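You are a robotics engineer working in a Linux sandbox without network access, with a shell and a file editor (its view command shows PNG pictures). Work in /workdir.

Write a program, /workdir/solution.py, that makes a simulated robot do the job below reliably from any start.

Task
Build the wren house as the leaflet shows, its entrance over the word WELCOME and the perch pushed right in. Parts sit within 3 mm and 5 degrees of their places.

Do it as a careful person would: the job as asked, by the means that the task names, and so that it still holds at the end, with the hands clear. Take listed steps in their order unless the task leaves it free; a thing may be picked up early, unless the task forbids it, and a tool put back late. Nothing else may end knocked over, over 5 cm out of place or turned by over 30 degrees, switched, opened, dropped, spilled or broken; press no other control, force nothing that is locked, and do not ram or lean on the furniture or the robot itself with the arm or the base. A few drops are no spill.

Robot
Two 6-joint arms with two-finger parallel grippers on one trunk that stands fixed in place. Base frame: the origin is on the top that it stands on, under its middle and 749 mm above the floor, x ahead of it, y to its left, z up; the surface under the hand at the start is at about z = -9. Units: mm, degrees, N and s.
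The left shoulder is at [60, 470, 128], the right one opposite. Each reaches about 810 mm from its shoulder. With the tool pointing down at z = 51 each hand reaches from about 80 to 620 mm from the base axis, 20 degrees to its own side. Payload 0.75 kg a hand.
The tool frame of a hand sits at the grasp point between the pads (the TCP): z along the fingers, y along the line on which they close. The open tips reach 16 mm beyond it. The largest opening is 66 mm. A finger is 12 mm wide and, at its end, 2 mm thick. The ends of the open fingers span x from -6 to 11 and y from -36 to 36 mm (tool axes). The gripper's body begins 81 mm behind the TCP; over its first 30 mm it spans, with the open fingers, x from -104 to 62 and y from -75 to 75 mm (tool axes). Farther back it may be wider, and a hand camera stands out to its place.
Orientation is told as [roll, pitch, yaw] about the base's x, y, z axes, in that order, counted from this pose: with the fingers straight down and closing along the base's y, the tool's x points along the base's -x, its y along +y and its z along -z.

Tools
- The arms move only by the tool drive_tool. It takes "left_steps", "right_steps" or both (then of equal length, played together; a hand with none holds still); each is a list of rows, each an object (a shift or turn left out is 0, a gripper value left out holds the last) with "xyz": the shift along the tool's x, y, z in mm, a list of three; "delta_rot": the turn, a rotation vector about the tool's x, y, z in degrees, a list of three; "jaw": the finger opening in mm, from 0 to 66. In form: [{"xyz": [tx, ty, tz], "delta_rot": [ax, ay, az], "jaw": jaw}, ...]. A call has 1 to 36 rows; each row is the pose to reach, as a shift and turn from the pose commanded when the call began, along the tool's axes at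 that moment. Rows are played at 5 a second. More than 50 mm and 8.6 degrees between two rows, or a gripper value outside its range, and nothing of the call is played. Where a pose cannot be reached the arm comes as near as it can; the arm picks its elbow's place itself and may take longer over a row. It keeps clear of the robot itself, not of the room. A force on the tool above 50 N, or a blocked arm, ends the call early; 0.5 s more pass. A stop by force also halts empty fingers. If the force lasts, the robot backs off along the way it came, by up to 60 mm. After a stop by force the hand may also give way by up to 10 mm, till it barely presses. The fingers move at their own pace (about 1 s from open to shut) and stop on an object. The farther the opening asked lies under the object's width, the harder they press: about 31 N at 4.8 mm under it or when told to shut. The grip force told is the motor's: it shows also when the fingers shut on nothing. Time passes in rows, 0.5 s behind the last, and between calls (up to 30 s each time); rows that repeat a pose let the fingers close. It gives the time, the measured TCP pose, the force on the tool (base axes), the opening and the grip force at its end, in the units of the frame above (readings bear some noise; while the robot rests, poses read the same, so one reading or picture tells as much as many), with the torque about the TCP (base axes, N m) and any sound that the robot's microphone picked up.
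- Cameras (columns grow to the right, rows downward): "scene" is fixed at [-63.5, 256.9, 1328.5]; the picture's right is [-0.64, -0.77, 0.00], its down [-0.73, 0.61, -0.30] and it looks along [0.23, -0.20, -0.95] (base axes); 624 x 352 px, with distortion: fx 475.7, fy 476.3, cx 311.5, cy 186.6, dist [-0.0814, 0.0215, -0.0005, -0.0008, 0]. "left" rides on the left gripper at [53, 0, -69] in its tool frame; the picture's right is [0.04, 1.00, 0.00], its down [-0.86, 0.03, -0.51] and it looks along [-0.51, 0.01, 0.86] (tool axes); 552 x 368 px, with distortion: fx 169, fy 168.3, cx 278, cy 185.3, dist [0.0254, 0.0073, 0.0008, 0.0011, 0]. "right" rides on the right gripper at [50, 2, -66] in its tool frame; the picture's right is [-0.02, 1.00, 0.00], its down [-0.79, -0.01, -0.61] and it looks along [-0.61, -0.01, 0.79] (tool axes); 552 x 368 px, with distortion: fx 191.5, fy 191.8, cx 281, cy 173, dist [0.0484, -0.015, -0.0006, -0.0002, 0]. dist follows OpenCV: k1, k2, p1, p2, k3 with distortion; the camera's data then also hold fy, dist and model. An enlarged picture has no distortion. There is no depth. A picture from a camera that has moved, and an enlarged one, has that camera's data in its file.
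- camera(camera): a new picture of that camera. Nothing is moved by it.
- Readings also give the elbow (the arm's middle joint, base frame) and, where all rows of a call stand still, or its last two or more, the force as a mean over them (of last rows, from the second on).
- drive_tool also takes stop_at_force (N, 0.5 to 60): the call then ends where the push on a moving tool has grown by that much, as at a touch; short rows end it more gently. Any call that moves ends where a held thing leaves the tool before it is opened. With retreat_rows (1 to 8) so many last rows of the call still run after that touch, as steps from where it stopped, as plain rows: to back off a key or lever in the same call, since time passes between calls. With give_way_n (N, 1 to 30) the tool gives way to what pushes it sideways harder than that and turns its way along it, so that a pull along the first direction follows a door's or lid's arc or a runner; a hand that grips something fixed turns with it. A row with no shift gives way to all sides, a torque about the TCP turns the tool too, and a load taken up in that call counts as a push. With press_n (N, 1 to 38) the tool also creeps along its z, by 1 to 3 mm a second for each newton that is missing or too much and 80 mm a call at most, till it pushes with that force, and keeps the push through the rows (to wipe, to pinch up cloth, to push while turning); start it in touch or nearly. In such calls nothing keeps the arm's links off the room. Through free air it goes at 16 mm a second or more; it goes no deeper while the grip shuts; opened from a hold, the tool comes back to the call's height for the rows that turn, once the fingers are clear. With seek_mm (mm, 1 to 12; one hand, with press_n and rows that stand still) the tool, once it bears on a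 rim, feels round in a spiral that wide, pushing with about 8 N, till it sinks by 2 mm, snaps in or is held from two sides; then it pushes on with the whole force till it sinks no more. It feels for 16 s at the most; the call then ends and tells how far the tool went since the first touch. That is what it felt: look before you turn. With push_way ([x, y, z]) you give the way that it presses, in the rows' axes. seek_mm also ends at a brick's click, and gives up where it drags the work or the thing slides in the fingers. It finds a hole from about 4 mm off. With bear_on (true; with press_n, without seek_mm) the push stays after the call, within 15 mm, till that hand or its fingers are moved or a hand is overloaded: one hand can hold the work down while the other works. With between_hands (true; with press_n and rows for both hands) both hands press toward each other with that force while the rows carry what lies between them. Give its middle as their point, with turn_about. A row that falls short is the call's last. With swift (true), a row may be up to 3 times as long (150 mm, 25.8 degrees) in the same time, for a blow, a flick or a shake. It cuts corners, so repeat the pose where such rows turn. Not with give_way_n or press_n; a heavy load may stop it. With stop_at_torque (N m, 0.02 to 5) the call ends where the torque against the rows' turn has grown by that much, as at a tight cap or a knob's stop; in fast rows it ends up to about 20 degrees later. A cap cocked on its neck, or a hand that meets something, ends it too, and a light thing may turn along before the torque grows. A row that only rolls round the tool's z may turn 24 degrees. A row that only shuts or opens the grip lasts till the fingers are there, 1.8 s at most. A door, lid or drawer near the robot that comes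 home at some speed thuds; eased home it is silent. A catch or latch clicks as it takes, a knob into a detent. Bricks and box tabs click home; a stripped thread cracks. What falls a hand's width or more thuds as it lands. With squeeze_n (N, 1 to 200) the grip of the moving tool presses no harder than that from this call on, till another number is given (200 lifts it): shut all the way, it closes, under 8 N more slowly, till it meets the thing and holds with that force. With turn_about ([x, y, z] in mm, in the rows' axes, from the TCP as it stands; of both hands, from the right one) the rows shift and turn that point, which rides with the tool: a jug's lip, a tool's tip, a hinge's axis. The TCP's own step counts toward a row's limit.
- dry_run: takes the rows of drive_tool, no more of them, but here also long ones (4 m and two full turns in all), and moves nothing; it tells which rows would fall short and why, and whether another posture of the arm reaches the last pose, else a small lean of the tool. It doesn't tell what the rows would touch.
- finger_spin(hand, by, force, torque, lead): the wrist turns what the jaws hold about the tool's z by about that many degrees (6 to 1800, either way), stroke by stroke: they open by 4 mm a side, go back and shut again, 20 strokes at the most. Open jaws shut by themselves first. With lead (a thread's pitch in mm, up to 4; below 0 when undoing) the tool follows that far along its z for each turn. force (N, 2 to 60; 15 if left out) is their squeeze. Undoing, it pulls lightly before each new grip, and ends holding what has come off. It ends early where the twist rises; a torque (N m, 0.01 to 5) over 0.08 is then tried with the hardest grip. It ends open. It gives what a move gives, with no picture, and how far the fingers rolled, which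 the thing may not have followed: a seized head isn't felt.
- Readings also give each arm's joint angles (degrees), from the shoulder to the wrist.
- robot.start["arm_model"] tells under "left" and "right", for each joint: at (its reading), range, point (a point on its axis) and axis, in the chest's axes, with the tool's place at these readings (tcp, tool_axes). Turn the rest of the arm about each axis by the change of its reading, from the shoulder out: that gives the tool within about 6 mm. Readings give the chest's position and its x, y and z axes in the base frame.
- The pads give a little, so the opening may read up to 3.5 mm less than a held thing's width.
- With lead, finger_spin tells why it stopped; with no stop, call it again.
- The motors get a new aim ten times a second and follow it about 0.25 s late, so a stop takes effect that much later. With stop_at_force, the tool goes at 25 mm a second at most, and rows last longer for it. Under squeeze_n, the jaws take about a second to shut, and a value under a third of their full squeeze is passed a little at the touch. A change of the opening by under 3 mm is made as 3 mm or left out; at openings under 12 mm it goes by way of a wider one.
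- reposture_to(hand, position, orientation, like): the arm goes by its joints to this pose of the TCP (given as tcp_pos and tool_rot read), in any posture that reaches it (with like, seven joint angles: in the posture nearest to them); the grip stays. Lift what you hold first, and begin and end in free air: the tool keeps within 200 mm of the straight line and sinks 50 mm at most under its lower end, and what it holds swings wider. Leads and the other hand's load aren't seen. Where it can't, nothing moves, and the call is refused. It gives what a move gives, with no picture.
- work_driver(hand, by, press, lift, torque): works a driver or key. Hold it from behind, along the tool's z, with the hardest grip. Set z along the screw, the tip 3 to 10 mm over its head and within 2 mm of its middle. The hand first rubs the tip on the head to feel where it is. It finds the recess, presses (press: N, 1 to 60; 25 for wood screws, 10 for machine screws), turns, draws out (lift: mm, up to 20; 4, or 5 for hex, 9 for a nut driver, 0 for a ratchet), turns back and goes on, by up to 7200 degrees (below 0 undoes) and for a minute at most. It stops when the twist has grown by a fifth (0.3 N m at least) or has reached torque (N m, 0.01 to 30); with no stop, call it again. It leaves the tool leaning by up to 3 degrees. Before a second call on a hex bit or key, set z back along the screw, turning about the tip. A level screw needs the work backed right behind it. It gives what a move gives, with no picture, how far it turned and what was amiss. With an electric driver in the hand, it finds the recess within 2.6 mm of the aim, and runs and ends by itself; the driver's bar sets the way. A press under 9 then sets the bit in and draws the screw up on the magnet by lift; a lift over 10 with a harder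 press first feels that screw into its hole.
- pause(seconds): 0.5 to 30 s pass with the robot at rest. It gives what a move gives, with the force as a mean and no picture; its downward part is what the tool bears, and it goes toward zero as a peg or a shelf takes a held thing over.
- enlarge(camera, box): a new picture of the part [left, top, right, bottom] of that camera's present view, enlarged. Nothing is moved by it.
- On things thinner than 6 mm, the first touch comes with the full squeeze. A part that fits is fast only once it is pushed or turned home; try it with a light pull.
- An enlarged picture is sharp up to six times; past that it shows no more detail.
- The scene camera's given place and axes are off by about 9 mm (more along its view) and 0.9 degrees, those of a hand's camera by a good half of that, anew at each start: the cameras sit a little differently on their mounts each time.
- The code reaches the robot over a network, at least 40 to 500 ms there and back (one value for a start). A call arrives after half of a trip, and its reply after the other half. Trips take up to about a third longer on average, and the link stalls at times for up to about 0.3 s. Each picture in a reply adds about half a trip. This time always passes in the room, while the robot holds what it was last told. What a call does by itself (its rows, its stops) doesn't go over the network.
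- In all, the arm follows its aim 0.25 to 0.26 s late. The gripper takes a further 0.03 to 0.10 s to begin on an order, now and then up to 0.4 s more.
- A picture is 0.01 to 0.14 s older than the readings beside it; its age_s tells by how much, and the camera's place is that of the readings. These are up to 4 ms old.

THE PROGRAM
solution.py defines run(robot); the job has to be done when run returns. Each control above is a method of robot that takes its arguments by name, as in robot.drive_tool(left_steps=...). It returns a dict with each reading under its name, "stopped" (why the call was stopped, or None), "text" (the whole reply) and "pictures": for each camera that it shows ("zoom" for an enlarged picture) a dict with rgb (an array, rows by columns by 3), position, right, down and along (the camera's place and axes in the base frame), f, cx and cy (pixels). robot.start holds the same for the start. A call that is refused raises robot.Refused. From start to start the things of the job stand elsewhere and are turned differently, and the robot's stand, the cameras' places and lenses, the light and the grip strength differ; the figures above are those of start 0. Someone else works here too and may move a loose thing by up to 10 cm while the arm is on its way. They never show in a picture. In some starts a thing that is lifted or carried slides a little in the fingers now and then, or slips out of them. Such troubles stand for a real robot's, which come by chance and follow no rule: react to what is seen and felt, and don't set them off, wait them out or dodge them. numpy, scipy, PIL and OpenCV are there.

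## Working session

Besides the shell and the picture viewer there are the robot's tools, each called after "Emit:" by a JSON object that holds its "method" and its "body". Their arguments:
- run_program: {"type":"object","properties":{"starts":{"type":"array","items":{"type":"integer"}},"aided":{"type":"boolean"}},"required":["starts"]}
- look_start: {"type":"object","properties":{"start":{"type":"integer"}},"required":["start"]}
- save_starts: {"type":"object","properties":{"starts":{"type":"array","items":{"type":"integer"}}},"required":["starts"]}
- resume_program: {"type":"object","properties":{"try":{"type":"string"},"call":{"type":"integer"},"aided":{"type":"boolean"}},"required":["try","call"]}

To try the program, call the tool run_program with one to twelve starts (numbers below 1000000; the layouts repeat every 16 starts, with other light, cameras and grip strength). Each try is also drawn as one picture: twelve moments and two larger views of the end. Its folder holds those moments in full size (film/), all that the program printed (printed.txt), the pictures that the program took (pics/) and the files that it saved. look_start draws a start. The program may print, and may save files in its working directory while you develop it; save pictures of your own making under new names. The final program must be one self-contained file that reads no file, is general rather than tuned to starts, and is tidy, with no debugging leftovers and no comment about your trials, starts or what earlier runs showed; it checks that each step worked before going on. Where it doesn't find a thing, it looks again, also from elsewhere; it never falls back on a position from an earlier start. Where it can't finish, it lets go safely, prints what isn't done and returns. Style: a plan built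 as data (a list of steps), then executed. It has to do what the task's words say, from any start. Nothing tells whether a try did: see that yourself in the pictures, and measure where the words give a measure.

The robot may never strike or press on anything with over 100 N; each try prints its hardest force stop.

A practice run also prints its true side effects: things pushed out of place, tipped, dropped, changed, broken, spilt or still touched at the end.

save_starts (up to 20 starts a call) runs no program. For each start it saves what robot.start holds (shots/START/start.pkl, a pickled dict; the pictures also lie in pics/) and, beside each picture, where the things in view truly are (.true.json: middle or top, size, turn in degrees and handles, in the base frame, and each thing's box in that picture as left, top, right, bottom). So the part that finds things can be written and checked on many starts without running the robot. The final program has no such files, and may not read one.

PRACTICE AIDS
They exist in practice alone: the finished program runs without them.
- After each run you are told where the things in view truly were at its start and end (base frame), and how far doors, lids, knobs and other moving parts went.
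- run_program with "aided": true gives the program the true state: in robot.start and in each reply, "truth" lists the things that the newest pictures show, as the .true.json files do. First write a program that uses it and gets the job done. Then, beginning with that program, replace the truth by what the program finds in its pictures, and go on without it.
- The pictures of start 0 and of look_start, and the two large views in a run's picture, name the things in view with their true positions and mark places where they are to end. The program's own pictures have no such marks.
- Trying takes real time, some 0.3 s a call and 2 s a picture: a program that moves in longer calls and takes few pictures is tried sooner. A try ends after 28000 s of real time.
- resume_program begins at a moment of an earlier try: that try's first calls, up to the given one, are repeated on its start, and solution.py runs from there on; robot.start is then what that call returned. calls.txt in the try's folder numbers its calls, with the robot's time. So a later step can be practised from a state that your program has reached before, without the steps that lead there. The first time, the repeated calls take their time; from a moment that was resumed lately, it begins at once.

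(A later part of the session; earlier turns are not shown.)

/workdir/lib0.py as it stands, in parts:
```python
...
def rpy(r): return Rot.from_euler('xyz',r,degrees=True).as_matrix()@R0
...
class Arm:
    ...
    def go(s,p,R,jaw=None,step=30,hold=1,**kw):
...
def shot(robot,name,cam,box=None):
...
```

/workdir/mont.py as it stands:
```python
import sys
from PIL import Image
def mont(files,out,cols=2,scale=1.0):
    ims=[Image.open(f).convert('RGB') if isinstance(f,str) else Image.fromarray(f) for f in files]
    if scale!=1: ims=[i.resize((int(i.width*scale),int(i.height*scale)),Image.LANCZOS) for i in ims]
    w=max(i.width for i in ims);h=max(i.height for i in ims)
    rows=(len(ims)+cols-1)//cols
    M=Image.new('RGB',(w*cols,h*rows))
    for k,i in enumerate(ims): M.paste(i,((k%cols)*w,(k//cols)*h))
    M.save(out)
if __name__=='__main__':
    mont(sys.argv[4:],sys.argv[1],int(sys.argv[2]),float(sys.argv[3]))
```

Emit:
{"method": "run_program", "body": {"starts": [3,6,9,14], "aided": true}}

```text
start 3: the program ran to its end; ended at 8 s after 7 calls; force stops 0; side effects: none; picture: runs/006_start3/film.png
truly, at the start (base frame, mm): wren house floor middle [308.0, 5.0, 7.0], turned -87.0 degrees; entrance gable middle [341.0, 277.0, 63.0], turned 93.0 degrees; plain gable middle [409.0, 281.0, 63.0], turned -87.0 degrees; side board middle [264.0, 340.0, 19.0], turned 93.0 degrees; side board middle [343.0, 183.0, 19.0], turned 10.0 degrees; side board middle [202.0, 336.0, 19.0], turned -87.0 degrees; side board middle [209.0, 203.0, 19.0], turned -87.0 degrees; roof slat middle [392.0, -138.0, 10.0], turned 93.0 degrees; roof slat middle [396.0, -200.0, 10.0], turned 94.0 degrees; roof slat middle [399.0, -262.0, 10.0], turned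 94.0 degrees; roof slat middle [403.0, -324.0, 10.0], turned 91.0 degrees; ridge beam middle [227.0, -221.0, 20.0], turned 86.0 degrees; chimney pot middle [284.0, -250.0, 17.0], turned -125.0 degrees; perch middle [274.0, -328.0, 4.0], turned 92.0 degrees; roof rack middle [338.0, -235.0, -2.0], turned -86.0 degrees; wren house leaflet middle [583.0, 20.0, 123.0], turned -87.0 degrees
truly, at the end (base frame, mm): wren house floor middle [308.0, 5.0, 7.0], turned -87.0 degrees; entrance gable middle [341.0, 277.0, 63.0], turned 93.0 degrees; plain gable middle [409.0, 281.0, 63.0], turned -87.0 degrees; side board middle [264.0, 340.0, 19.0], turned 93.0 degrees; side board middle [343.0, 183.0, 19.0], turned 10.0 degrees; side board middle [202.0, 336.0, 19.0], turned -87.0 degrees; side board middle [209.0, 203.0, 19.0], turned -87.0 degrees; roof slat middle [392.0, -138.0, 10.0], turned 93.0 degrees; roof slat middle [396.0, -200.0, 10.0], turned 94.0 degrees; roof slat middle [399.0, -262.0, 10.0], turned 94.0 degrees; roof slat middle [403.0, -324.0, 10.0], turned 91.0 degrees; ridge beam middle [227.0, -221.0, 20.0], turned 86.0 degrees; chimney pot middle [284.0, -250.0, 17.0], turned -125.0 degrees; perch middle [274.0, -328.0, 4.0], turned 92.0 degrees; wall rack middle [305.0, 275.0, 1.0], turned -87.0 degrees; roof rack middle [338.0, -235.0, -2.0], turned -86.0 degrees
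2 vm /workdir/runs/006_start3
right cmd [ 250. -520.  280.] [0. 0. 0.] got [ 250.1 -520.5  278.3] [1.0, 0.1, -0.1] F [-3.8, 1.7, -7.2] q [-15.9, -29.5, 0.0, 108.1, 0.9, 101.9, -15.6] None 3.8
left cmd [250. 520. 280.] [0. 0. 0.] got [250.5 520.5 280. ] [-0.6, 0.2, -0.1] F [5.8, 0.9, 2.3] q [-15.4, -29.4, 0.0, 107.6, 0.5, 102.1, -15.4] None 6.9
moves 4.290215730667114
pics 7.165170431137085
cpu 0.44262170791625977

start 6: the program ran to its end; ended at 11 s after 7 calls; force stops 0; side effects: none; picture: runs/006_start6/film.png
truly, at the start (base frame, mm): wren house floor middle [395.0, 16.0, 12.0], turned -169.0 degrees; entrance gable middle [458.0, 302.0, 66.0], turned 91.0 degrees; plain gable middle [393.0, 301.0, 66.0], turned 90.0 degrees; side board middle [344.0, 316.0, 24.0], turned -88.0 degrees; side board middle [324.0, 237.0, 24.0], turned 90.0 degrees; side board middle [262.0, 364.0, 24.0], turned -90.0 degrees; side board middle [264.0, 236.0, 24.0], turned -90.0 degrees; roof slat middle [430.0, -155.0, 17.0], turned 93.0 degrees; roof slat middle [430.0, -215.0, 17.0], turned 90.0 degrees; roof slat middle [422.0, -287.0, 17.0], turned 77.0 degrees; roof slat middle [430.0, -351.0, 17.0], turned 73.0 degrees; ridge beam middle [254.0, -209.0, 25.0], turned 98.0 degrees; chimney pot middle [288.0, -142.0, 22.0], turned -49.0 degrees; perch middle [274.0, -328.0, 10.0], turned -93.0 degrees; roof rack middle [366.0, -244.0, 4.0], turned -90.0 degrees; wall rack middle [358.0, 301.0, 6.0], turned -90.0 degrees
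truly, at the end (base frame, mm): wren house floor middle [395.0, 16.0, 12.0], turned -169.0 degrees; entrance gable middle [458.0, 302.0, 66.0], turned 91.0 degrees; plain gable middle [393.0, 301.0, 66.0], turned 90.0 degrees; side board middle [344.0, 316.0, 24.0], turned -88.0 degrees; side board middle [324.0, 237.0, 24.0], turned 90.0 degrees; side board middle [262.0, 364.0, 24.0], turned -90.0 degrees; side board middle [264.0, 236.0, 24.0], turned -90.0 degrees; roof slat middle [430.0, -155.0, 17.0], turned 93.0 degrees; roof slat middle [430.0, -215.0, 17.0], turned 90.0 degrees; roof slat middle [422.0, -287.0, 17.0], turned 77.0 degrees; roof slat middle [430.0, -351.0, 17.0], turned 73.0 degrees; ridge beam middle [254.0, -209.0, 25.0], turned 98.0 degrees; chimney pot middle [288.0, -142.0, 22.0], turned -49.0 degrees; perch middle [274.0, -328.0, 10.0], turned -93.0 degrees; wall rack middle [358.0, 301.0, 6.0], turned -90.0 degrees; roof rack middle [366.0, -244.0, 4.0], turned -90.0 degrees
2 vm /workdir/runs/006_start6
right cmd [ 250. -520.  280.] [0. 0. 0.] got [ 249.7 -522.3  275.4] [0.9, 0.5, -0.1] F [1.4, 0.2, -5.2] q [-16.2, -29.4, 0.0, 108.5, 0.8, 101.6, -16.1] None 3.9
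left cmd [250. 520. 280.] [0. 0. 0.] got [249.  522.2 276.3] [-0.7, 0.1, 0.1] F [-0.9, -0.8, -5.2] q [-16.1, -29.7, 0.0, 108.6, 0.6, 101.5, -15.9] None 7.6
moves 4.504594802856445
pics 8.721914291381836
cpu 0.4372069835662842

start 9: the program ran to its end; ended at 9 s after 7 calls; force stops 0; side effects: none; picture: runs/006_start9/film.png
truly, at the start (base frame, mm): wren house floor middle [371.0, 48.0, 8.0], turned 82.0 degrees; entrance gable middle [373.0, 283.0, 66.0], turned 85.0 degrees; plain gable middle [443.0, 277.0, 66.0], turned -95.0 degrees; side board middle [304.0, 358.0, 21.0], turned 85.0 degrees; side board middle [292.0, 221.0, 21.0], turned 85.0 degrees; side board middle [239.0, 364.0, 21.0], turned -95.0 degrees; side board middle [228.0, 226.0, 21.0], turned -95.0 degrees; roof slat middle [379.0, -141.0, 13.0], turned 88.0 degrees; roof slat middle [359.0, -215.0, 13.0], turned 86.0 degrees; roof slat middle [340.0, -300.0, 13.0], turned 84.0 degrees; roof slat middle [336.0, -371.0, 13.0], turned 90.0 degrees; ridge beam middle [164.0, -210.0, 22.0], turned -94.0 degrees; chimney pot middle [249.0, -131.0, 19.0], turned -43.0 degrees; perch middle [181.0, -338.0, 6.0], turned -104.0 degrees; roof rack middle [295.0, -252.0, -1.0], turned -95.0 degrees; wren house leaflet middle [577.0, -5.0, 124.0], turned -95.0 degrees
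truly, at the end (base frame, mm): wren house floor middle [371.0, 48.0, 8.0], turned 82.0 degrees; entrance gable middle [373.0, 283.0, 66.0], turned 85.0 degrees; plain gable middle [443.0, 277.0, 66.0], turned -95.0 degrees; side board middle [304.0, 358.0, 21.0], turned 85.0 degrees; side board middle [292.0, 221.0, 21.0], turned 85.0 degrees; side board middle [239.0, 364.0, 21.0], turned -95.0 degrees; side board middle [228.0, 226.0, 21.0], turned -95.0 degrees; roof slat middle [379.0, -141.0, 13.0], turned 88.0 degrees; roof slat middle [359.0, -215.0, 13.0], turned 86.0 degrees; roof slat middle [340.0, -300.0, 13.0], turned 84.0 degrees; roof slat middle [336.0, -371.0, 13.0], turned 90.0 degrees; ridge beam middle [164.0, -210.0, 22.0], turned -94.0 degrees; chimney pot middle [249.0, -131.0, 19.0], turned -43.0 degrees; perch middle [181.0, -338.0, 6.0], turned -104.0 degrees; wall rack middle [336.0, 286.0, 2.0], turned -95.0 degrees; roof rack middle [295.0, -252.0, -1.0], turned -95.0 degrees
2 vm /workdir/runs/006_start9
right cmd [ 250. -520.  280.] [0. 0. 0.] got [ 248.9 -520.7  272.1] [1.0, 0.6, -0.1] F [1.0, 0.3, -5.5] q [-15.9, -29.6, 0.0, 109.3, 0.8, 101.2, -15.6] None 3.8
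left cmd [250. 520. 280.] [0. 0. 0.] got [249.6 521.1 280.4] [-0.6, 0.1, -0.1] F [2.2, 0.2, 4.9] q [-15.7, -29.6, 0.0, 107.7, 0.6, 102.2, -15.7] None 6.9
moves 4.5127458572387695
pics 7.822019815444946
cpu 0.44664716720581055

start 14: the program ran to its end; ended at 8 s after 7 calls; force stops 0; side effects: none; picture: runs/006_start14/film.png
truly, at the start (base frame, mm): wren house floor middle [383.0, -23.0, 8.0], turned 85.0 degrees; entrance gable middle [397.0, 283.0, 65.0], turned 86.0 degrees; plain gable middle [467.0, 278.0, 65.0], turned -94.0 degrees; side board middle [327.0, 355.0, 21.0], turned 86.0 degrees; side board middle [319.0, 219.0, 21.0], turned 86.0 degrees; side board middle [263.0, 359.0, 21.0], turned -94.0 degrees; side board middle [255.0, 223.0, 21.0], turned -94.0 degrees; roof slat middle [388.0, -160.0, 13.0], turned 89.0 degrees; roof slat middle [393.0, -229.0, 13.0], turned 86.0 degrees; roof slat middle [389.0, -288.0, 13.0], turned 85.0 degrees; roof slat middle [398.0, -351.0, 13.0], turned 84.0 degrees; ridge beam middle [217.0, -218.0, 22.0], turned 86.0 degrees; chimney pot middle [257.0, -149.0, 19.0], turned -84.0 degrees; perch middle [238.0, -349.0, 6.0], turned 106.0 degrees; wall rack middle [360.0, 285.0, 2.0], turned -94.0 degrees; roof rack middle [332.0, -254.0, -1.0], turned -94.0 degrees
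truly, at the end (base frame, mm): wren house floor middle [383.0, -23.0, 8.0], turned 85.0 degrees; entrance gable middle [397.0, 283.0, 65.0], turned 86.0 degrees; plain gable middle [467.0, 278.0, 65.0], turned -94.0 degrees; side board middle [327.0, 355.0, 21.0], turned 86.0 degrees; side board middle [319.0, 219.0, 21.0], turned 86.0 degrees; side board middle [263.0, 359.0, 21.0], turned -94.0 degrees; side board middle [255.0, 223.0, 21.0], turned -94.0 degrees; roof slat middle [388.0, -160.0, 13.0], turned 89.0 degrees; roof slat middle [393.0, -229.0, 13.0], turned 86.0 degrees; roof slat middle [389.0, -288.0, 13.0], turned 85.0 degrees; roof slat middle [398.0, -351.0, 13.0], turned 84.0 degrees; ridge beam middle [217.0, -218.0, 22.0], turned 86.0 degrees; chimney pot middle [257.0, -149.0, 19.0], turned -84.0 degrees; perch middle [238.0, -349.0, 6.0], turned 106.0 degrees; wall rack middle [360.0, 285.0, 2.0], turned -94.0 degrees; roof rack middle [332.0, -254.0, -1.0], turned -94.0 degrees
2 vm /workdir/runs/006_start14
right cmd [ 250. -520.  280.] [0. 0. 0.] got [ 249.  -521.   278.4] [1.0, -0.2, -0.1] F [4.0, -0.7, 1.9] q [-16.1, -29.9, 0.0, 108.3, 1.0, 101.7, -15.9] None 3.6
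left cmd [250. 520. 280.] [0. 0. 0.] got [249.9 521.7 276.7] [-0.6, -0.3, 0.2] F [5.6, 0.0, 3.1] q [-15.9, -29.9, 0.0, 108.6, 0.7, 101.2, -15.6] None 6.8
moves 4.18528151512146
pics 7.382785797119141
cpu 0.435122013092041
```

```bash
cd /workdir; python3 - <<'EOF'
import json,pickle
for s in [0,16,9,25,41,1009]:
    th={}
    for c in ['scene','left','right']:
        for t in json.load(open(f'/workdir/shots/{s}/pics/000_{c}.true.json'))['things']:
            th[(t['name'],tuple(t['centre']))]=t
    print('---',s,[ (t['name'][:5],t['centre'],t['yaw']) for t in sorted(th.values(),key=lambda t:t['name']) if t['name'] in('chimney pot','entrance gable','wren house floor')])
for s in list(range(18))+[25,41]:
    st=pickle.load(open(f'shots/{s}/start.pkl','rb'));p=st['pictures']
    print(s,p['scene']['position'],p['scene']['right'][:2],p['scene']['along'],p['scene']['f'],p['left']['f'],p['right']['f'],st['arm_model']['left']['point'][1],st['left_tcp_pos'])
EOF
```

```text
--- 0 [('chimn', [254.0, -260.0, 17.0], -41.0), ('entra', [370.0, 228.0, 61.0], 87.0), ('wren ', [334.0, -75.0, 7.0], -94.0)]
--- 16 [('chimn', [254.0, -260.0, 17.0], -41.0), ('entra', [370.0, 228.0, 61.0], 87.0), ('wren ', [334.0, -75.0, 7.0], -94.0)]
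--- 9 [('chimn', [249.0, -131.0, 19.0], -43.0), ('entra', [373.0, 283.0, 66.0], 85.0), ('wren ', [371.0, 48.0, 8.0], 82.0)]
--- 25 [('chimn', [249.0, -131.0, 19.0], -43.0), ('entra', [373.0, 283.0, 66.0], 85.0), ('wren ', [371.0, 48.0, 8.0], 82.0)]
--- 41 [('chimn', [249.0, -131.0, 19.0], -43.0), ('entra', [373.0, 283.0, 66.0], 85.0), ('wren ', [371.0, 48.0, 8.0], 82.0)]
--- 1009 [('chimn', [282.0, -265.0, 21.0], 73.0), ('entra', [388.0, 279.0, 66.0], 90.0), ('wren ', [368.0, -30.0, 12.0], -87.0)]
0 [ -63.5  256.9 1328.5] [-0.6431 -0.7658] [ 0.2323 -0.1951 -0.9529] 475.7 169.0 191.5 [60.0, 470.0, 0.0] [335.6, 106.3, 204.0]
1 [-6.0000e-01  2.0610e+02  1.0001e+03] [-0.5307 -0.8476] [ 0.3022 -0.1892 -0.9343] 369.8 218.9 239.0 [60.0, 470.0, 0.0] [328.4, 127.8, 208.7]
2 [ 158.5 -813.1  617.6] [ 0.9765 -0.2156] [ 0.1716  0.7769 -0.6058] 430.7 196.1 195.7 [60.0, 470.0, 0.0] [337.5, 101.6, 205.2]
3 [-239.5 -118.4 1303.1] [ 0.3301 -0.9439] [ 0.4093  0.1431 -0.9011] 457.1 211.4 169.5 [60.0, 470.0, 0.0] [308.5, 172.5, 288.2]
4 [-282.7 -443.7  655.7] [ 0.6294 -0.7771] [ 0.617   0.4998 -0.6079] 410.3 191.7 182.3 [60.0, 470.0, 0.0] [326.9, 132.0, 245.8]
5 [ 103.8  314.3 1034.3] [-0.831  -0.5562] [ 0.1873 -0.2798 -0.9416] 383.5 178.5 189.5 [60.0, 470.0, 0.0] [339.0, 94.5, 204.3]
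6 [-345.2  601.1  405.6] [-0.6207 -0.784 ] [ 0.7544 -0.5973 -0.2724] 466.3 209.3 228.8 [60.0, 470.0, 0.0] [317.6, 153.4, 245.4]
7 [  99.6   36.7 1051.5] [-0.2269 -0.9739] [ 0.1883 -0.0439 -0.9811] 430.2 201.3 182.8 [60.0, 470.0, 0.0] [345.9, 67.3, 206.5]
8 [  93.2   59.7 1031.1] [-0.2417 -0.9703] [ 0.2094 -0.0522 -0.9764] 367.8 198.4 205.6 [60.0, 470.0, 0.0] [309.7, 169.0, 257.4]
9 [  23.7 -115.1 1035.2] [ 0.6043 -0.7968] [ 0.2059  0.1561 -0.966 ] 419.3 166.1 196.1 [60.0, 470.0, 0.0] [284.8, 209.4, 299.6]
10 [  34.3  124.5 1026.4] [-0.3399 -0.9404] [ 0.2105 -0.0761 -0.9746] 415.6 186.9 206.2 [60.0, 470.0, 0.0] [332.4, 116.6, 234.9]
11 [ -28.3  160.3 1007.2] [-0.3411 -0.94  ] [ 0.3102 -0.1125 -0.944 ] 397.9 236.0 215.4 [60.0, 470.0, 0.0] [326.3, 134.3, 265.4]
12 [ -84.9  207.8 1346.1] [-0.494  -0.8694] [ 0.2594 -0.1474 -0.9544] 461.7 207.9 198.6 [60.0, 470.0, 0.0] [323.5, 139.4, 211.0]
13 [-206.4   13.2 1321.2] [ 0.072  -0.9974] [ 0.3974  0.0287 -0.9172] 461.7 212.4 213.3 [60.0, 470.0, 0.0] [310.9, 167.4, 261.6]
14 [  69.9   27.5 1054.7] [ 0.1055 -0.9944] [ 0.2191  0.0233 -0.9754] 461.7 181.5 170.9 [60.0, 470.0, 0.0] [370.7, 190.1, 206.0]
15 [-141.2 -247.4 1323.4] [ 0.549  -0.8358] [ 0.3135  0.2059 -0.927 ] 466.3 180.8 195.3 [60.0, 470.0, 0.0] [333.0, 112.4, 208.3]
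16 [ -11.4 -112.8 1018.3] [ 0.3853 -0.9228] [ 0.2966  0.1238 -0.9469] 443.7 193.7 173.0 [60.0, 470.0, 0.0] [333.7, 111.4, 203.4]
17 [  94.7   60.9 1046.7] [-0.2684 -0.9633] [ 0.1684 -0.0469 -0.9846] 408.5 214.3 225.7 [60.0, 470.0, 0.0] [325.7, 134.3, 208.9]
25 [  48.7   -4.1 1050.2] [ 0.2609 -0.9654] [ 0.2258  0.061  -0.9723] 443.7 191.7 176.4 [60.0, 470.0, 0.0] [358.7, 212.0, 206.7]
41 [  59.6  -26.3 1051.5] [ 0.38  -0.925] [ 0.1956  0.0803 -0.9774] 453.6 164.2 252.6 [60.0, 470.0, 0.0] [361.9, 206.1, 206.8]
```

```bash
cd /workdir; python3 mont.py /tmp/m.png 3 1.0 shots/{1,2,4,5,6,8,10,11,15}/pics/000_scene.png; python3 mont.py /tmp/m2.png 3 1.0 runs/006_start{3,6,9}/z_s{0,1,3}.png
```

```text
(no output)
```

View /tmp/m.png

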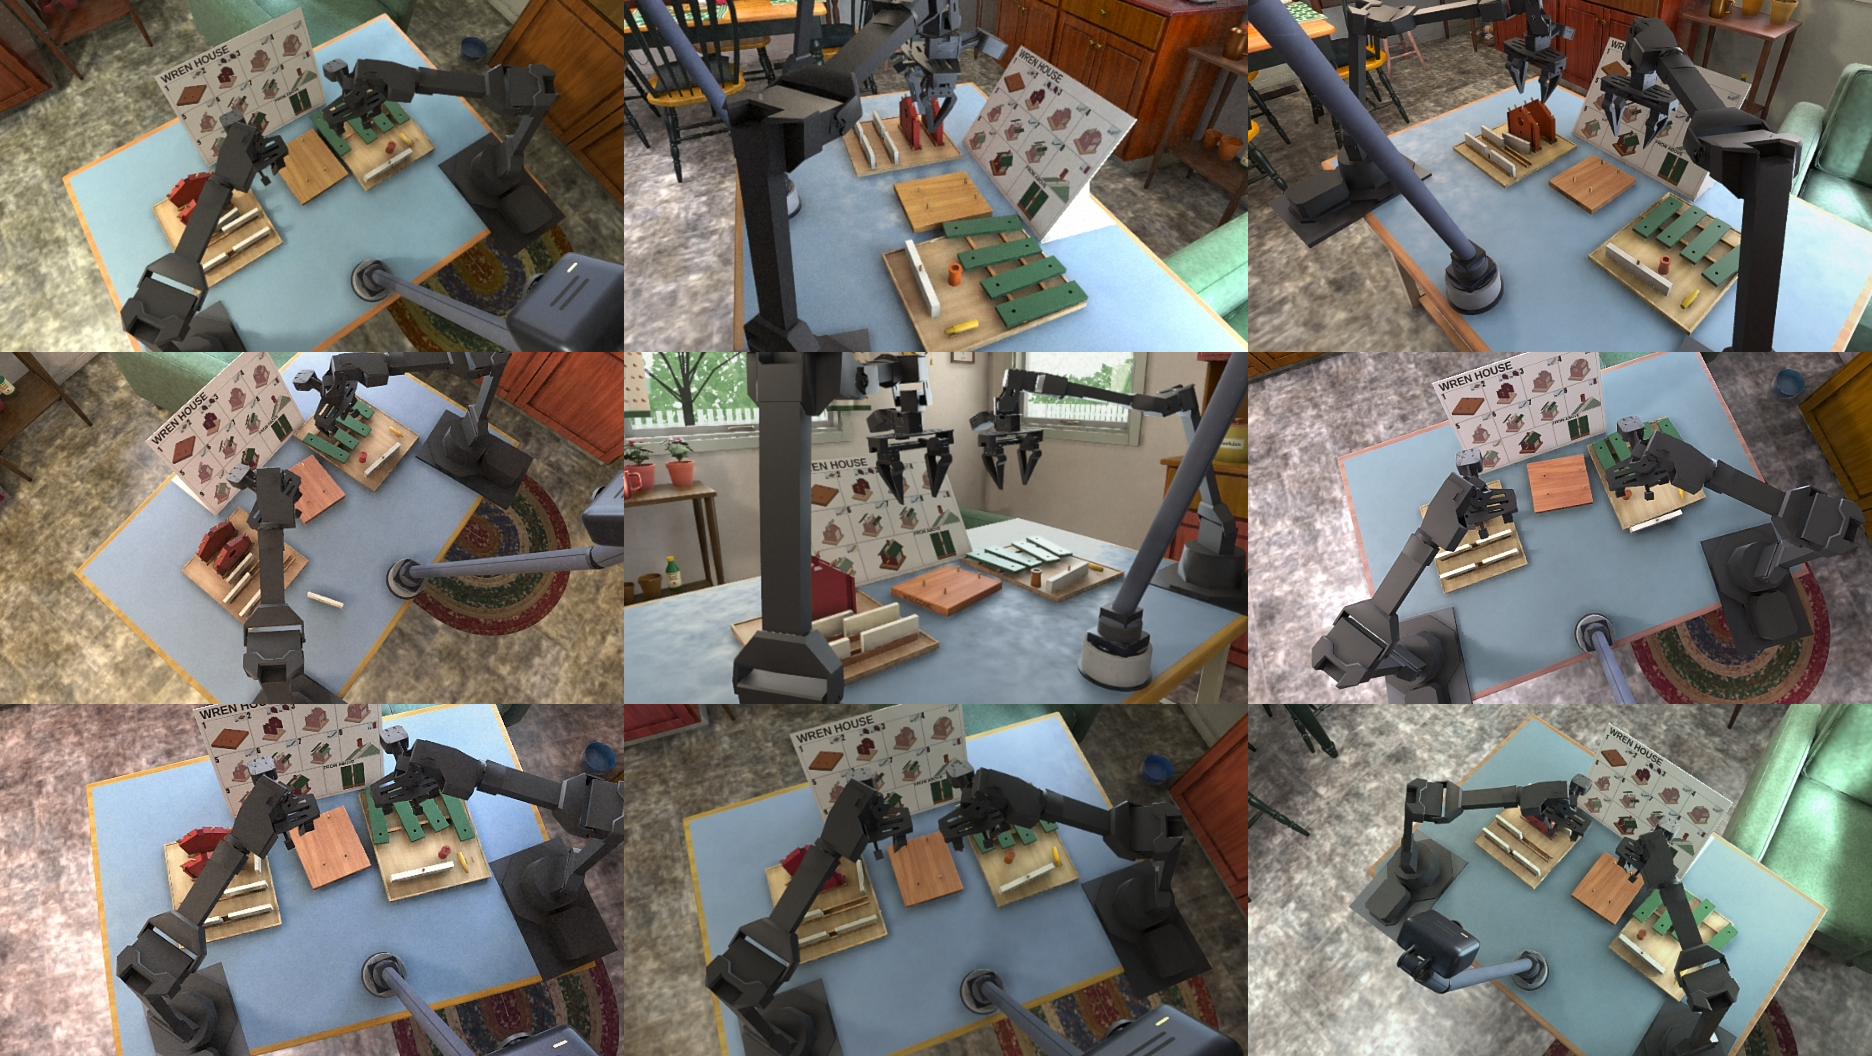

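View /tmp/m2.png

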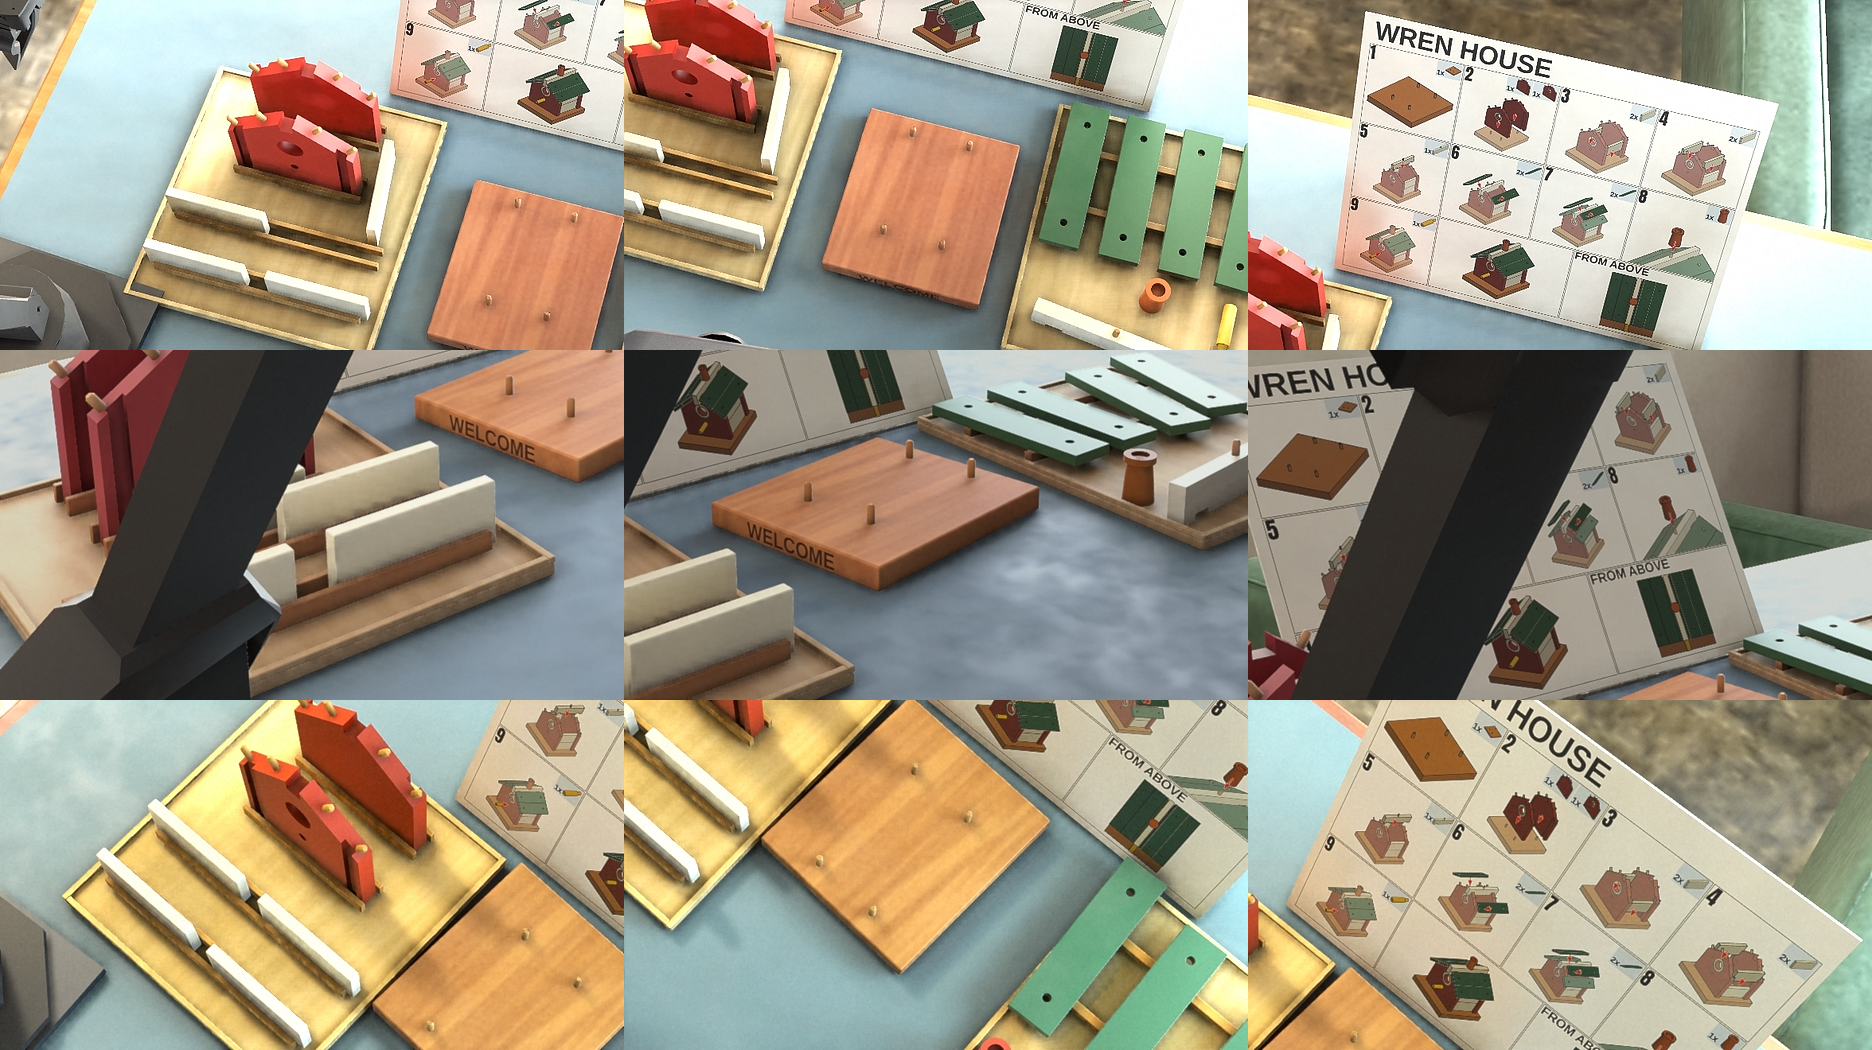

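```bash
cd /workdir; python3 - <<'EOF'
import pickle,numpy as np
from lib0 import *
np.set_printoptions(suppress=True,linewidth=200)
for s in list(range(18))+[25,41]:
    st=pickle.load(open(f'shots/{s}/start.pkl','rb'));o=[]
    for h in ['left','right']:
        p=st['pictures'][h];R=rpy(st[h+'_tool_rot']);t=R.T@(p['position']-st[h+'_tcp_pos']);a=R.T@p['along']
        tilt=np.degrees(np.arctan2(-a[0],a[2]))
        o.append('%s tilt %.0f top %.0f f %.0f cy %.0f %s'%(t.round(0),tilt,tilt-np.degrees(np.arctan(p['cy']/p['f'])),p['f'],p['cy'],p['rgb'].shape[:2]))
    print(s,' | '.join(o))
EOF
cat >> lib0.py <<'EOF'
def lookpose(arm,target,R,dist,ang=15):
    """TCP position so that the camera sees target at ang degrees from tool z toward the fingers."""
    a=np.radians(ang);v=R@np.array([-np.sin(a),0,np.cos(a)])
    return np.array(target)-dist*v-R@np.array([52,0,-68.])
def zoomat(robot,name,cam,c,P,w):
    d=np.array(P)-c['position'];z=d@c['along']
    u,v=c['cx']+c['f']*(d@c['right'])/z,c['cy']+c['f']*(d@c['down'])/z
    H,W=c['rgb'].shape[:2];h=w*H/W
    u=np.clip(u,w/2,W-w/2);v=np.clip(v,h/2,H-h/2)
    return shot(robot,name,cam,[int(u-w/2),int(v-h/2),int(u+w/2),int(v+h/2)])
def view(robot,arm,name,target,r,dist,ws=(276,),ang=20):
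    R=rpy(r);p=lookpose(arm,target,R,dist,ang)
    rr=arm.go(p,R,hold=3)
    pickle.dump(rr,open('m_%s.pkl'%name,'wb'))
    c=shot(robot,name,arm.side)['pictures'][arm.side]
    for k,w in enumerate(ws):
        P=target
        if not np.isscalar(w): w,P=w
        zoomat(robot,'%s_%d'%(name,k),arm.side,c,P,w)
EOF
cat lib0.py > solution.py; cat >> solution.py <<'EOF'
def run(robot):
    L=Arm(robot,'left');Rr=Arm(robot,'right')
    r=Rr.go([250,-400,250],rpy([0,0,0]))
    F=[353,23,14]
    view(robot,L,'f0',F,[0,0,0],230)
    view(robot,L,'f1',F,[0,20,0],230)
    view(robot,L,'f2',F,[0,-35,0],230,ws=(276,(92,[315,-5,20])))
    view(robot,L,'f3',F,[0,0,-60],250)
    L.go([300,200,280],rpy([0,0,0]))
    G=[391,300,65]
    view(robot,L,'g0',G,[0,-35,0],200,ws=(220,(92,[383,255,85]),(92,[383,345,85]),(92,[383,300,110])))
    L.go([330,300,250],rpy([0,0,0]))
    view(robot,L,'g1',[420,300,100],[0,20,0],160,ws=(240,(92,[391,255,85]),(92,[456,345,85]),(92,[391,300,110])))
    view(robot,L,'g2',[420,300,80],[0,45,0],260,ws=(184,))
    view(robot,L,'g3',[420,300,80],[0,0,-70],220,ws=(220,))
    view(robot,L,'b0',[260,238,30],[0,10,0],190,ws=(184,(92,[260,190,30])))
    view(robot,L,'b1',[260,238,30],[0,-25,-30],180,ws=(184,(92,[260,190,30])))
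    L.go([250,300,280],rpy([0,0,0]))
    view(robot,Rr,'s0',[410,-240,20],[0,20,0],220,ws=(276,(92,[360,-216,20])))
    view(robot,Rr,'s1',[410,-240,20],[0,-20,0],220,ws=(276,))
    view(robot,Rr,'c0',[298,-202,20],[0,-25,60],160,ws=(92,))
    view(robot,Rr,'c1',[298,-202,30],[0,20,0],150,ws=(92,))
    view(robot,Rr,'p0',[259,-330,9],[0,20,0],170,ws=(120,))
    view(robot,Rr,'r0',[227,-219,24],[0,10,0],190,ws=(240,))
    view(robot,Rr,'r1',[227,-219,24],[0,-30,20],160,ws=(276,(92,[222,-165,14]),(92,[227,-219,35])))
    Rr.go([250,-250,250],rpy([0,0,0]))
    Rr.go([330,-60,230],rpy([0,-60,90]))
    for k,(yaw,jaw) in enumerate([(0,66),(-90,66),(-90,0),(-45,30)]):
        L.go([330,150,120],rpy([0,0,yaw]),jaw=jaw,hold=5)
        pickle.dump(L.r,open('m_h%d.pkl'%k,'wb'))
        c=shot(robot,'h%d'%k,'right')['pictures']['right']
        zoomat(robot,'h%d_0'%k,'right',c,[330,150,150],184)
        zoomat(robot,'h%d_1'%k,'right',c,[330,150,120],92)
        shot(robot,'j%d'%k,'left')
EOF
```

```text
0 [ 53.  -0. -68.] tilt 31 top -17 f 169 cy 185 (368, 552) | [ 50.   1. -66.] tilt 38 top -5 f 192 cy 173 (368, 552)
1 [ 46.  -1. -66.] tilt 32 top -7 f 219 cy 180 (368, 552) | [ 43.  -0. -64.] tilt 34 top -4 f 239 cy 189 (368, 552)
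2 [ 52.  -1. -67.] tilt 39 top -5 f 196 cy 188 (368, 552) | [ 52.  -0. -64.] tilt 31 top -11 f 196 cy 177 (368, 552)
3 [ 48.   1. -66.] tilt 35 top -6 f 211 cy 180 (368, 552) | [ 46.  -2. -65.] tilt 35 top -12 f 170 cy 185 (368, 552)
4 [ 56.  -5. -68.] tilt 33 top -10 f 192 cy 177 (368, 552) | [ 51.  -1. -63.] tilt 38 top -8 f 182 cy 186 (368, 552)
5 [ 48.  -2. -66.] tilt 35 top -11 f 178 cy 185 (368, 552) | [ 52.   6. -66.] tilt 38 top -6 f 190 cy 182 (368, 552)
6 [ 44.  -8. -64.] tilt 38 top -4 f 209 cy 185 (368, 552) | [ 48.   2. -68.] tilt 37 top -2 f 229 cy 184 (368, 552)
7 [ 52.  -7. -63.] tilt 32 top -11 f 201 cy 186 (368, 552) | [ 54.   1. -66.] tilt 33 top -13 f 183 cy 186 (368, 552)
8 [ 50.   3. -64.] tilt 40 top -1 f 198 cy 173 (368, 552) | [ 50.   2. -67.] tilt 40 top -1 f 206 cy 178 (368, 552)
9 [ 47.  -6. -68.] tilt 36 top -13 f 166 cy 187 (368, 552) | [ 48.   3. -70.] tilt 38 top -5 f 196 cy 185 (368, 552)
10 [ 49.  -3. -69.] tilt 36 top -10 f 187 cy 191 (368, 552) | [ 50.  -1. -65.] tilt 38 top -3 f 206 cy 177 (368, 552)
11 [ 48. -10. -67.] tilt 36 top -3 f 236 cy 188 (368, 552) | [ 51.   9. -66.] tilt 35 top -6 f 215 cy 184 (368, 552)
12 [ 44. -10. -64.] tilt 33 top -9 f 208 cy 186 (368, 552) | [ 50.   7. -69.] tilt 31 top -14 f 199 cy 195 (368, 552)
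13 [ 52.  -5. -64.] tilt 39 top -2 f 212 cy 186 (368, 552) | [ 53.   5. -66.] tilt 30 top -10 f 213 cy 180 (368, 552)
14 [ 51.   2. -63.] tilt 37 top -9 f 182 cy 184 (368, 552) | [ 52.   1. -69.] tilt 38 top -8 f 171 cy 179 (368, 552)
15 [ 48.  -8. -66.] tilt 39 top -7 f 181 cy 189 (368, 552) | [ 56.   4. -69.] tilt 40 top -3 f 195 cy 182 (368, 552)
16 [ 53.  -4. -63.] tilt 36 top -8 f 194 cy 188 (368, 552) | [ 49.   2. -66.] tilt 33 top -14 f 173 cy 184 (368, 552)
17 [ 49.   3. -69.] tilt 35 top -6 f 214 cy 188 (368, 552) | [ 54.  -1. -67.] tilt 30 top -9 f 226 cy 186 (368, 552)
25 [ 48.  -8. -65.] tilt 39 top -5 f 192 cy 185 (368, 552) | [ 50.   2. -65.] tilt 38 top -8 f 176 cy 183 (368, 552)
41 [ 47.  -3. -63.] tilt 36 top -13 f 164 cy 184 (368, 552) | [ 51.  -4. -65.] tilt 31 top -4 f 253 cy 178 (368, 552)
```

Emit:
{"method": "run_program", "body": {"starts": [11], "aided": true}}

```text
start 11: the program ran to its end; ended at 92 s after 89 calls; force stops 0; side effects: none; picture: runs/007_start11/film.png
truly, at the start (base frame, mm): wren house floor middle [353.0, 23.0, 12.0], turned -92.0 degrees; entrance gable middle [391.0, 300.0, 65.0], turned 89.0 degrees; plain gable middle [456.0, 299.0, 65.0], turned -91.0 degrees; side board middle [322.0, 365.0, 24.0], turned 89.0 degrees; side board middle [387.0, 189.0, 24.0], turned -10.0 degrees; side board middle [262.0, 366.0, 24.0], turned -91.0 degrees; side board middle [260.0, 238.0, 24.0], turned -91.0 degrees; roof slat middle [416.0, -151.0, 16.0], turned -84.0 degrees; roof slat middle [410.0, -216.0, 16.0], turned 89.0 degrees; roof slat middle [400.0, -273.0, 16.0], turned 93.0 degrees; roof slat middle [414.0, -345.0, 16.0], turned 94.0 degrees; ridge beam middle [227.0, -219.0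, 24.0], turned 96.0 degrees; chimney pot middle [298.0, -202.0, 21.0], turned 119.0 degrees; perch middle [259.0, -330.0, 9.0], turned 81.0 degrees; roof rack middle [343.0, -245.0, 3.0], turned -91.0 degrees; wall rack middle [356.0, 300.0, 6.0], turned -91.0 degrees
truly, at the end (base frame, mm): wren house floor middle [353.0, 23.0, 12.0], turned -92.0 degrees; entrance gable middle [391.0, 300.0, 65.0], turned 89.0 degrees; plain gable middle [456.0, 299.0, 65.0], turned -91.0 degrees; side board middle [322.0, 365.0, 24.0], turned 89.0 degrees; side board middle [387.0, 189.0, 24.0], turned -10.0 degrees; side board middle [262.0, 366.0, 24.0], turned -91.0 degrees; side board middle [260.0, 238.0, 24.0], turned -91.0 degrees; roof slat middle [416.0, -151.0, 16.0], turned -84.0 degrees; roof slat middle [410.0, -216.0, 16.0], turned 89.0 degrees; roof slat middle [400.0, -273.0, 16.0], turned 93.0 degrees; roof slat middle [414.0, -345.0, 16.0], turned 94.0 degrees; ridge beam middle [227.0, -219.0, 24.0], turned 96.0 degrees; chimney pot middle [298.0, -202.0, 21.0], turned 119.0 degrees; perch middle [259.0, -330.0, 9.0], turned 81.0 degrees; wall rack middle [356.0, 300.0, 6.0], turned -91.0 degrees; roof rack middle [343.0, -245.0, 3.0], turned -91.0 degrees
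-10.4, 48.6, 62.3] None 37.1
left cmd [215.5 263.7 117.6] [  0. -25. -30.] got [211.7 260.7  21.5] [11.4, -42.6, -35.1] F [2.5, -2.3, 6.8] q [82.9, -5.7, 0.0, 158.5, -84.0, 38.8, 126.6] None 40.5
left cmd [250. 300. 280.] [0. 0. 0.] got [184.7 301.7 176.8] [0.3, -19.7, -0.2] F [-0.6, 1.0, -5.4] q [71.3, -33.9, 0.0, 132.7, -19.3, 75.8, 75.0] None 43.7
right cmd [ 435.6 -240.   158.3] [ 0. 20.  0.] got [ 435.7 -240.6  158.8] [0.5, 20.0, 0.1] F [-12.7, -6.9, -4.4] q [27.1, 29.4, 0.0, 63.2, 9.8, 104.9, 28.2] None 46.8
right cmd [ 340.7 -240.   142.4] [  0. -20.   0.] got [ 341.6 -238.6  139.2] [0.1, -19.4, -0.1] F [7.8, 8.5, 0.5] q [47.0, -4.7, 0.0, 115.1, -16.7, 57.3, 54.6] None 50.0
right cmd [ 279.4 -234.3   93.5] [  0. -25.  60.] got [ 279.5 -232.2   92.5] [0.4, -25.2, 60.0] F [5.4, 5.9, -4.1] q [42.6, -13.4, 0.0, 135.7, 13.6, 34.5, -27.1] None 53.6
right cmd [ 323.6 -202.    98.3] [ 0. 20.  0.] got [ 321.9 -201.6   99.2] [0.5, 19.9, 0.6] F [-8.3, -6.0, -1.0] q [39.0, 17.2, 0.0, 94.3, 12.7, 84.2, 35.4] None 57.6
right cmd [ 284.6 -330.    97.3] [ 0. 20.  0.] got [ 283.6 -327.8   94.8] [0.4, 20.7, 0.2] F [9.6, 4.8, -0.3] q [25.6, 0.8, 0.0, 118.2, 9.3, 79.9, 22.3] None 60.5
right cmd [ 233.4 -219.   135.1] [ 0. 10.  0.] got [ 232.5 -221.   131. ] [-0.3, 10.6, -0.1] F [-1.1, -2.2, -3.9] q [50.1, -2.9, 0.0, 113.0, 8.2, 77.1, 47.7] None 63.5
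right cmd [ 186.1 -233.9   94. ] [  0. -30.  20.] got [ 187.4 -233.3   92.4] [0.0, -30.3, 19.7] F [0.2, 4.6, -2.2] q [80.9, -19.6, 0.0, 143.1, -37.0, 47.2, 84.5] None 66.7
right cmd [ 250. -250.  250.] [0. 0. 0.] got [ 247.9 -252.2  248.9] [0.7, -0.2, 0.3] F [-5.1, -5.3, -4.7] q [49.0, -13.9, 0.0, 101.0, 0.3, 92.3, 48.7] None 70.1
right cmd [330. -60. 230.] [  0. -60.  90.] got [328.2 -61.6 231.2] [0.1, -60.0, 89.8] F [-6.7, -5.2, -1.6] q [41.3, 2.4, 0.0, 105.9, 65.5, 45.6, -86.5] None 73.8
left cmd [330. 150. 120.] [0. 0. 0.] got [312.  151.4  56.1] [0.1, -19.3, -0.3] F [-4.7, 7.7, 0.3] q [59.7, 11.6, 0.0, 111.8, -22.2, 48.9, 73.0] None 77.0
left cmd [330. 150. 120.] [  0.   0. -90.] got [315.1 151.9  57. ] [19.5, -0.2, -89.7] F [-2.4, 5.2, 0.5] q [59.3, 11.7, 0.0, 111.6, -22.4, 48.8, -16.6] None 82.4
left cmd [330. 150. 120.] [  0.   0. -90.] got [315.3 151.6  57.1] [19.5, -0.2, -90.0] F [-3.5, 5.9, -0.1] q [59.3, 11.7, 0.0, 111.6, -22.5, 48.7, -16.9] None 86.3
left cmd [330. 150. 120.] [  0.   0. -45.] got [315.8 152.4  56.8] [14.0, -13.4, -47.2] F [-1.8, 2.8, 0.6] q [59.1, 11.7, 0.0, 111.6, -22.1, 48.8, 27.1] None 90.5
```

```bash
cd /workdir/runs/007_start11; head -14 printed.txt | cut -c1-170; python3 ../../mont.py /tmp/m.png 3 1.1 z_f0_0.png z_f1_0.png z_f2_1.png z_g0_0.png z_g1_0.png z_g1_1.png z_g2_0.png z_g3_0.png z_b0_0.png;  python3 ../../mont.py /tmp/m2.png 3 1.1 z_s0_1.png z_c0_0.png z_c1_0.png z_p0_0.png z_r1_0.png z_r1_1.png z_h0.png z_h1.png z_j2.png
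```

```text
right cmd [ 250. -400.  250.] [0. 0. 0.] got [ 251.1 -399.4  249.1] [0.7, -0.1, -0.1] F [7.3, 2.3, 4.2] q [19.7, -29.5, 0.0, 113.7, 0.6, 95.5, 19.9] None 3.2
left cmd [326.3  23.  162.1] [0. 0. 0.] got [325.4  24.5 166.4] [0.2, 0.1, -0.2] F [-9.0, 15.4, -4.7] q [59.2, 34.9, 0.0, 50.1, 0.1, 95.2, 58.9] None 5.7
left cmd [378.6  23.  162.3] [ 0. 20.  0.] got [358.   25.1 164.5] [0.1, 11.3, 0.4] F [-7.7, 11.6, -2.7] q [52.8, 52.7, 0.0, 18.2, 10.0, 115.6, 57.0] None 7.4
left cmd [246.2  23.  120. ] [  0. -35.   0.] got [231.6  21.2 104.4] [-0.3, -43.6, 0.2] F [-0.6, -3.3, 3.4] q [85.7, 24.3, 0.0, 90.9, -47.3, 69.0, 105.2] None 10.8
left cmd [336.2  52.  180.9] [  0.   0. -60.] got [311.3  52.7 175.8] [7.3, -4.4, -60.0] F [-7.2, 13.3, -4.5] q [62.0, 23.1, 0.0, 68.3, -7.5, 84.6, 2.7] None 14.9
left cmd [300. 200. 280.] [0. 0. 0.] got [261.1 198.2 263.7] [0.2, -8.5, -0.2] F [6.2, -9.8, 3.6] q [57.8, -6.8, 0.0, 91.4, -7.2, 91.0, 57.1] None 18.0
left cmd [308.8 300.  153.8] [  0. -35.   0.] got [287.4 299.1 142.4] [-0.5, -43.3, 0.4] F [2.6, -6.8, 1.1] q [62.0, -25.3, 0.0, 142.4, -50.3, 51.5, 90.8] None 20.5
left cmd [330. 300. 250.] [0. 0. 0.] got [292.9 302.4 240.5] [-0.3, -8.7, 0.3] F [-5.9, 3.8, -6.5] q [39.4, -18.3, 0.0, 107.1, -5.3, 84.3, 39.8] None 24.0
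left cmd [445.6 300.  178.3] [ 0. 20.  0.] got [416.7 301.4 187.8] [-0.2, 11.6, 0.1] F [-10.6, 4.7, -4.8] q [22.9, 14.2, 0.0, 79.7, 4.8, 96.6, 23.1] None 26.2
left cmd [518.6 300.  230.8] [ 0. 45.  0.] got [456.2 300.4 222.4] [-0.6, 25.7, -0.2] F [-17.4, 5.5, -7.5] q [19.2, 34.0, 0.0, 44.6, 10.7, 125.3, 23.4] None 29.2
left cmd [412.  321.8 218.7] [  0.   0. -70.] got [360.  321.8 174.2] [17.5, -6.8, -70.7] F [8.1, -4.5, 1.2] q [31.9, -13.8, 0.0, 117.3, -10.9, 60.7, -33.7] None 33.3
left cmd [266.4 238.  141.1] [ 0. 10.  0.] got [249.5 238.5  59.3] [-0.6, -9.8, 0.1] F [0.5, -2.0, 4.6] q [55.9, -4.8, 0.0, 130.7, -10.4, 48.6, 62.3] None 37.1
left cmd [215.5 263.7 117.6] [  0. -25. -30.] got [211.7 260.7  21.5] [11.4, -42.6, -35.1] F [2.5, -2.3, 6.8] q [82.9, -5.7, 0.0, 158.5, -84.0, 38.8, 126.6] None 40.5
left cmd [250. 300. 280.] [0. 0. 0.] got [184.7 301.7 176.8] [0.3, -19.7, -0.2] F [-0.6, 1.0, -5.4] q [71.3, -33.9, 0.0, 132.7, -19.3, 75.8, 75.0] None 43.7
```

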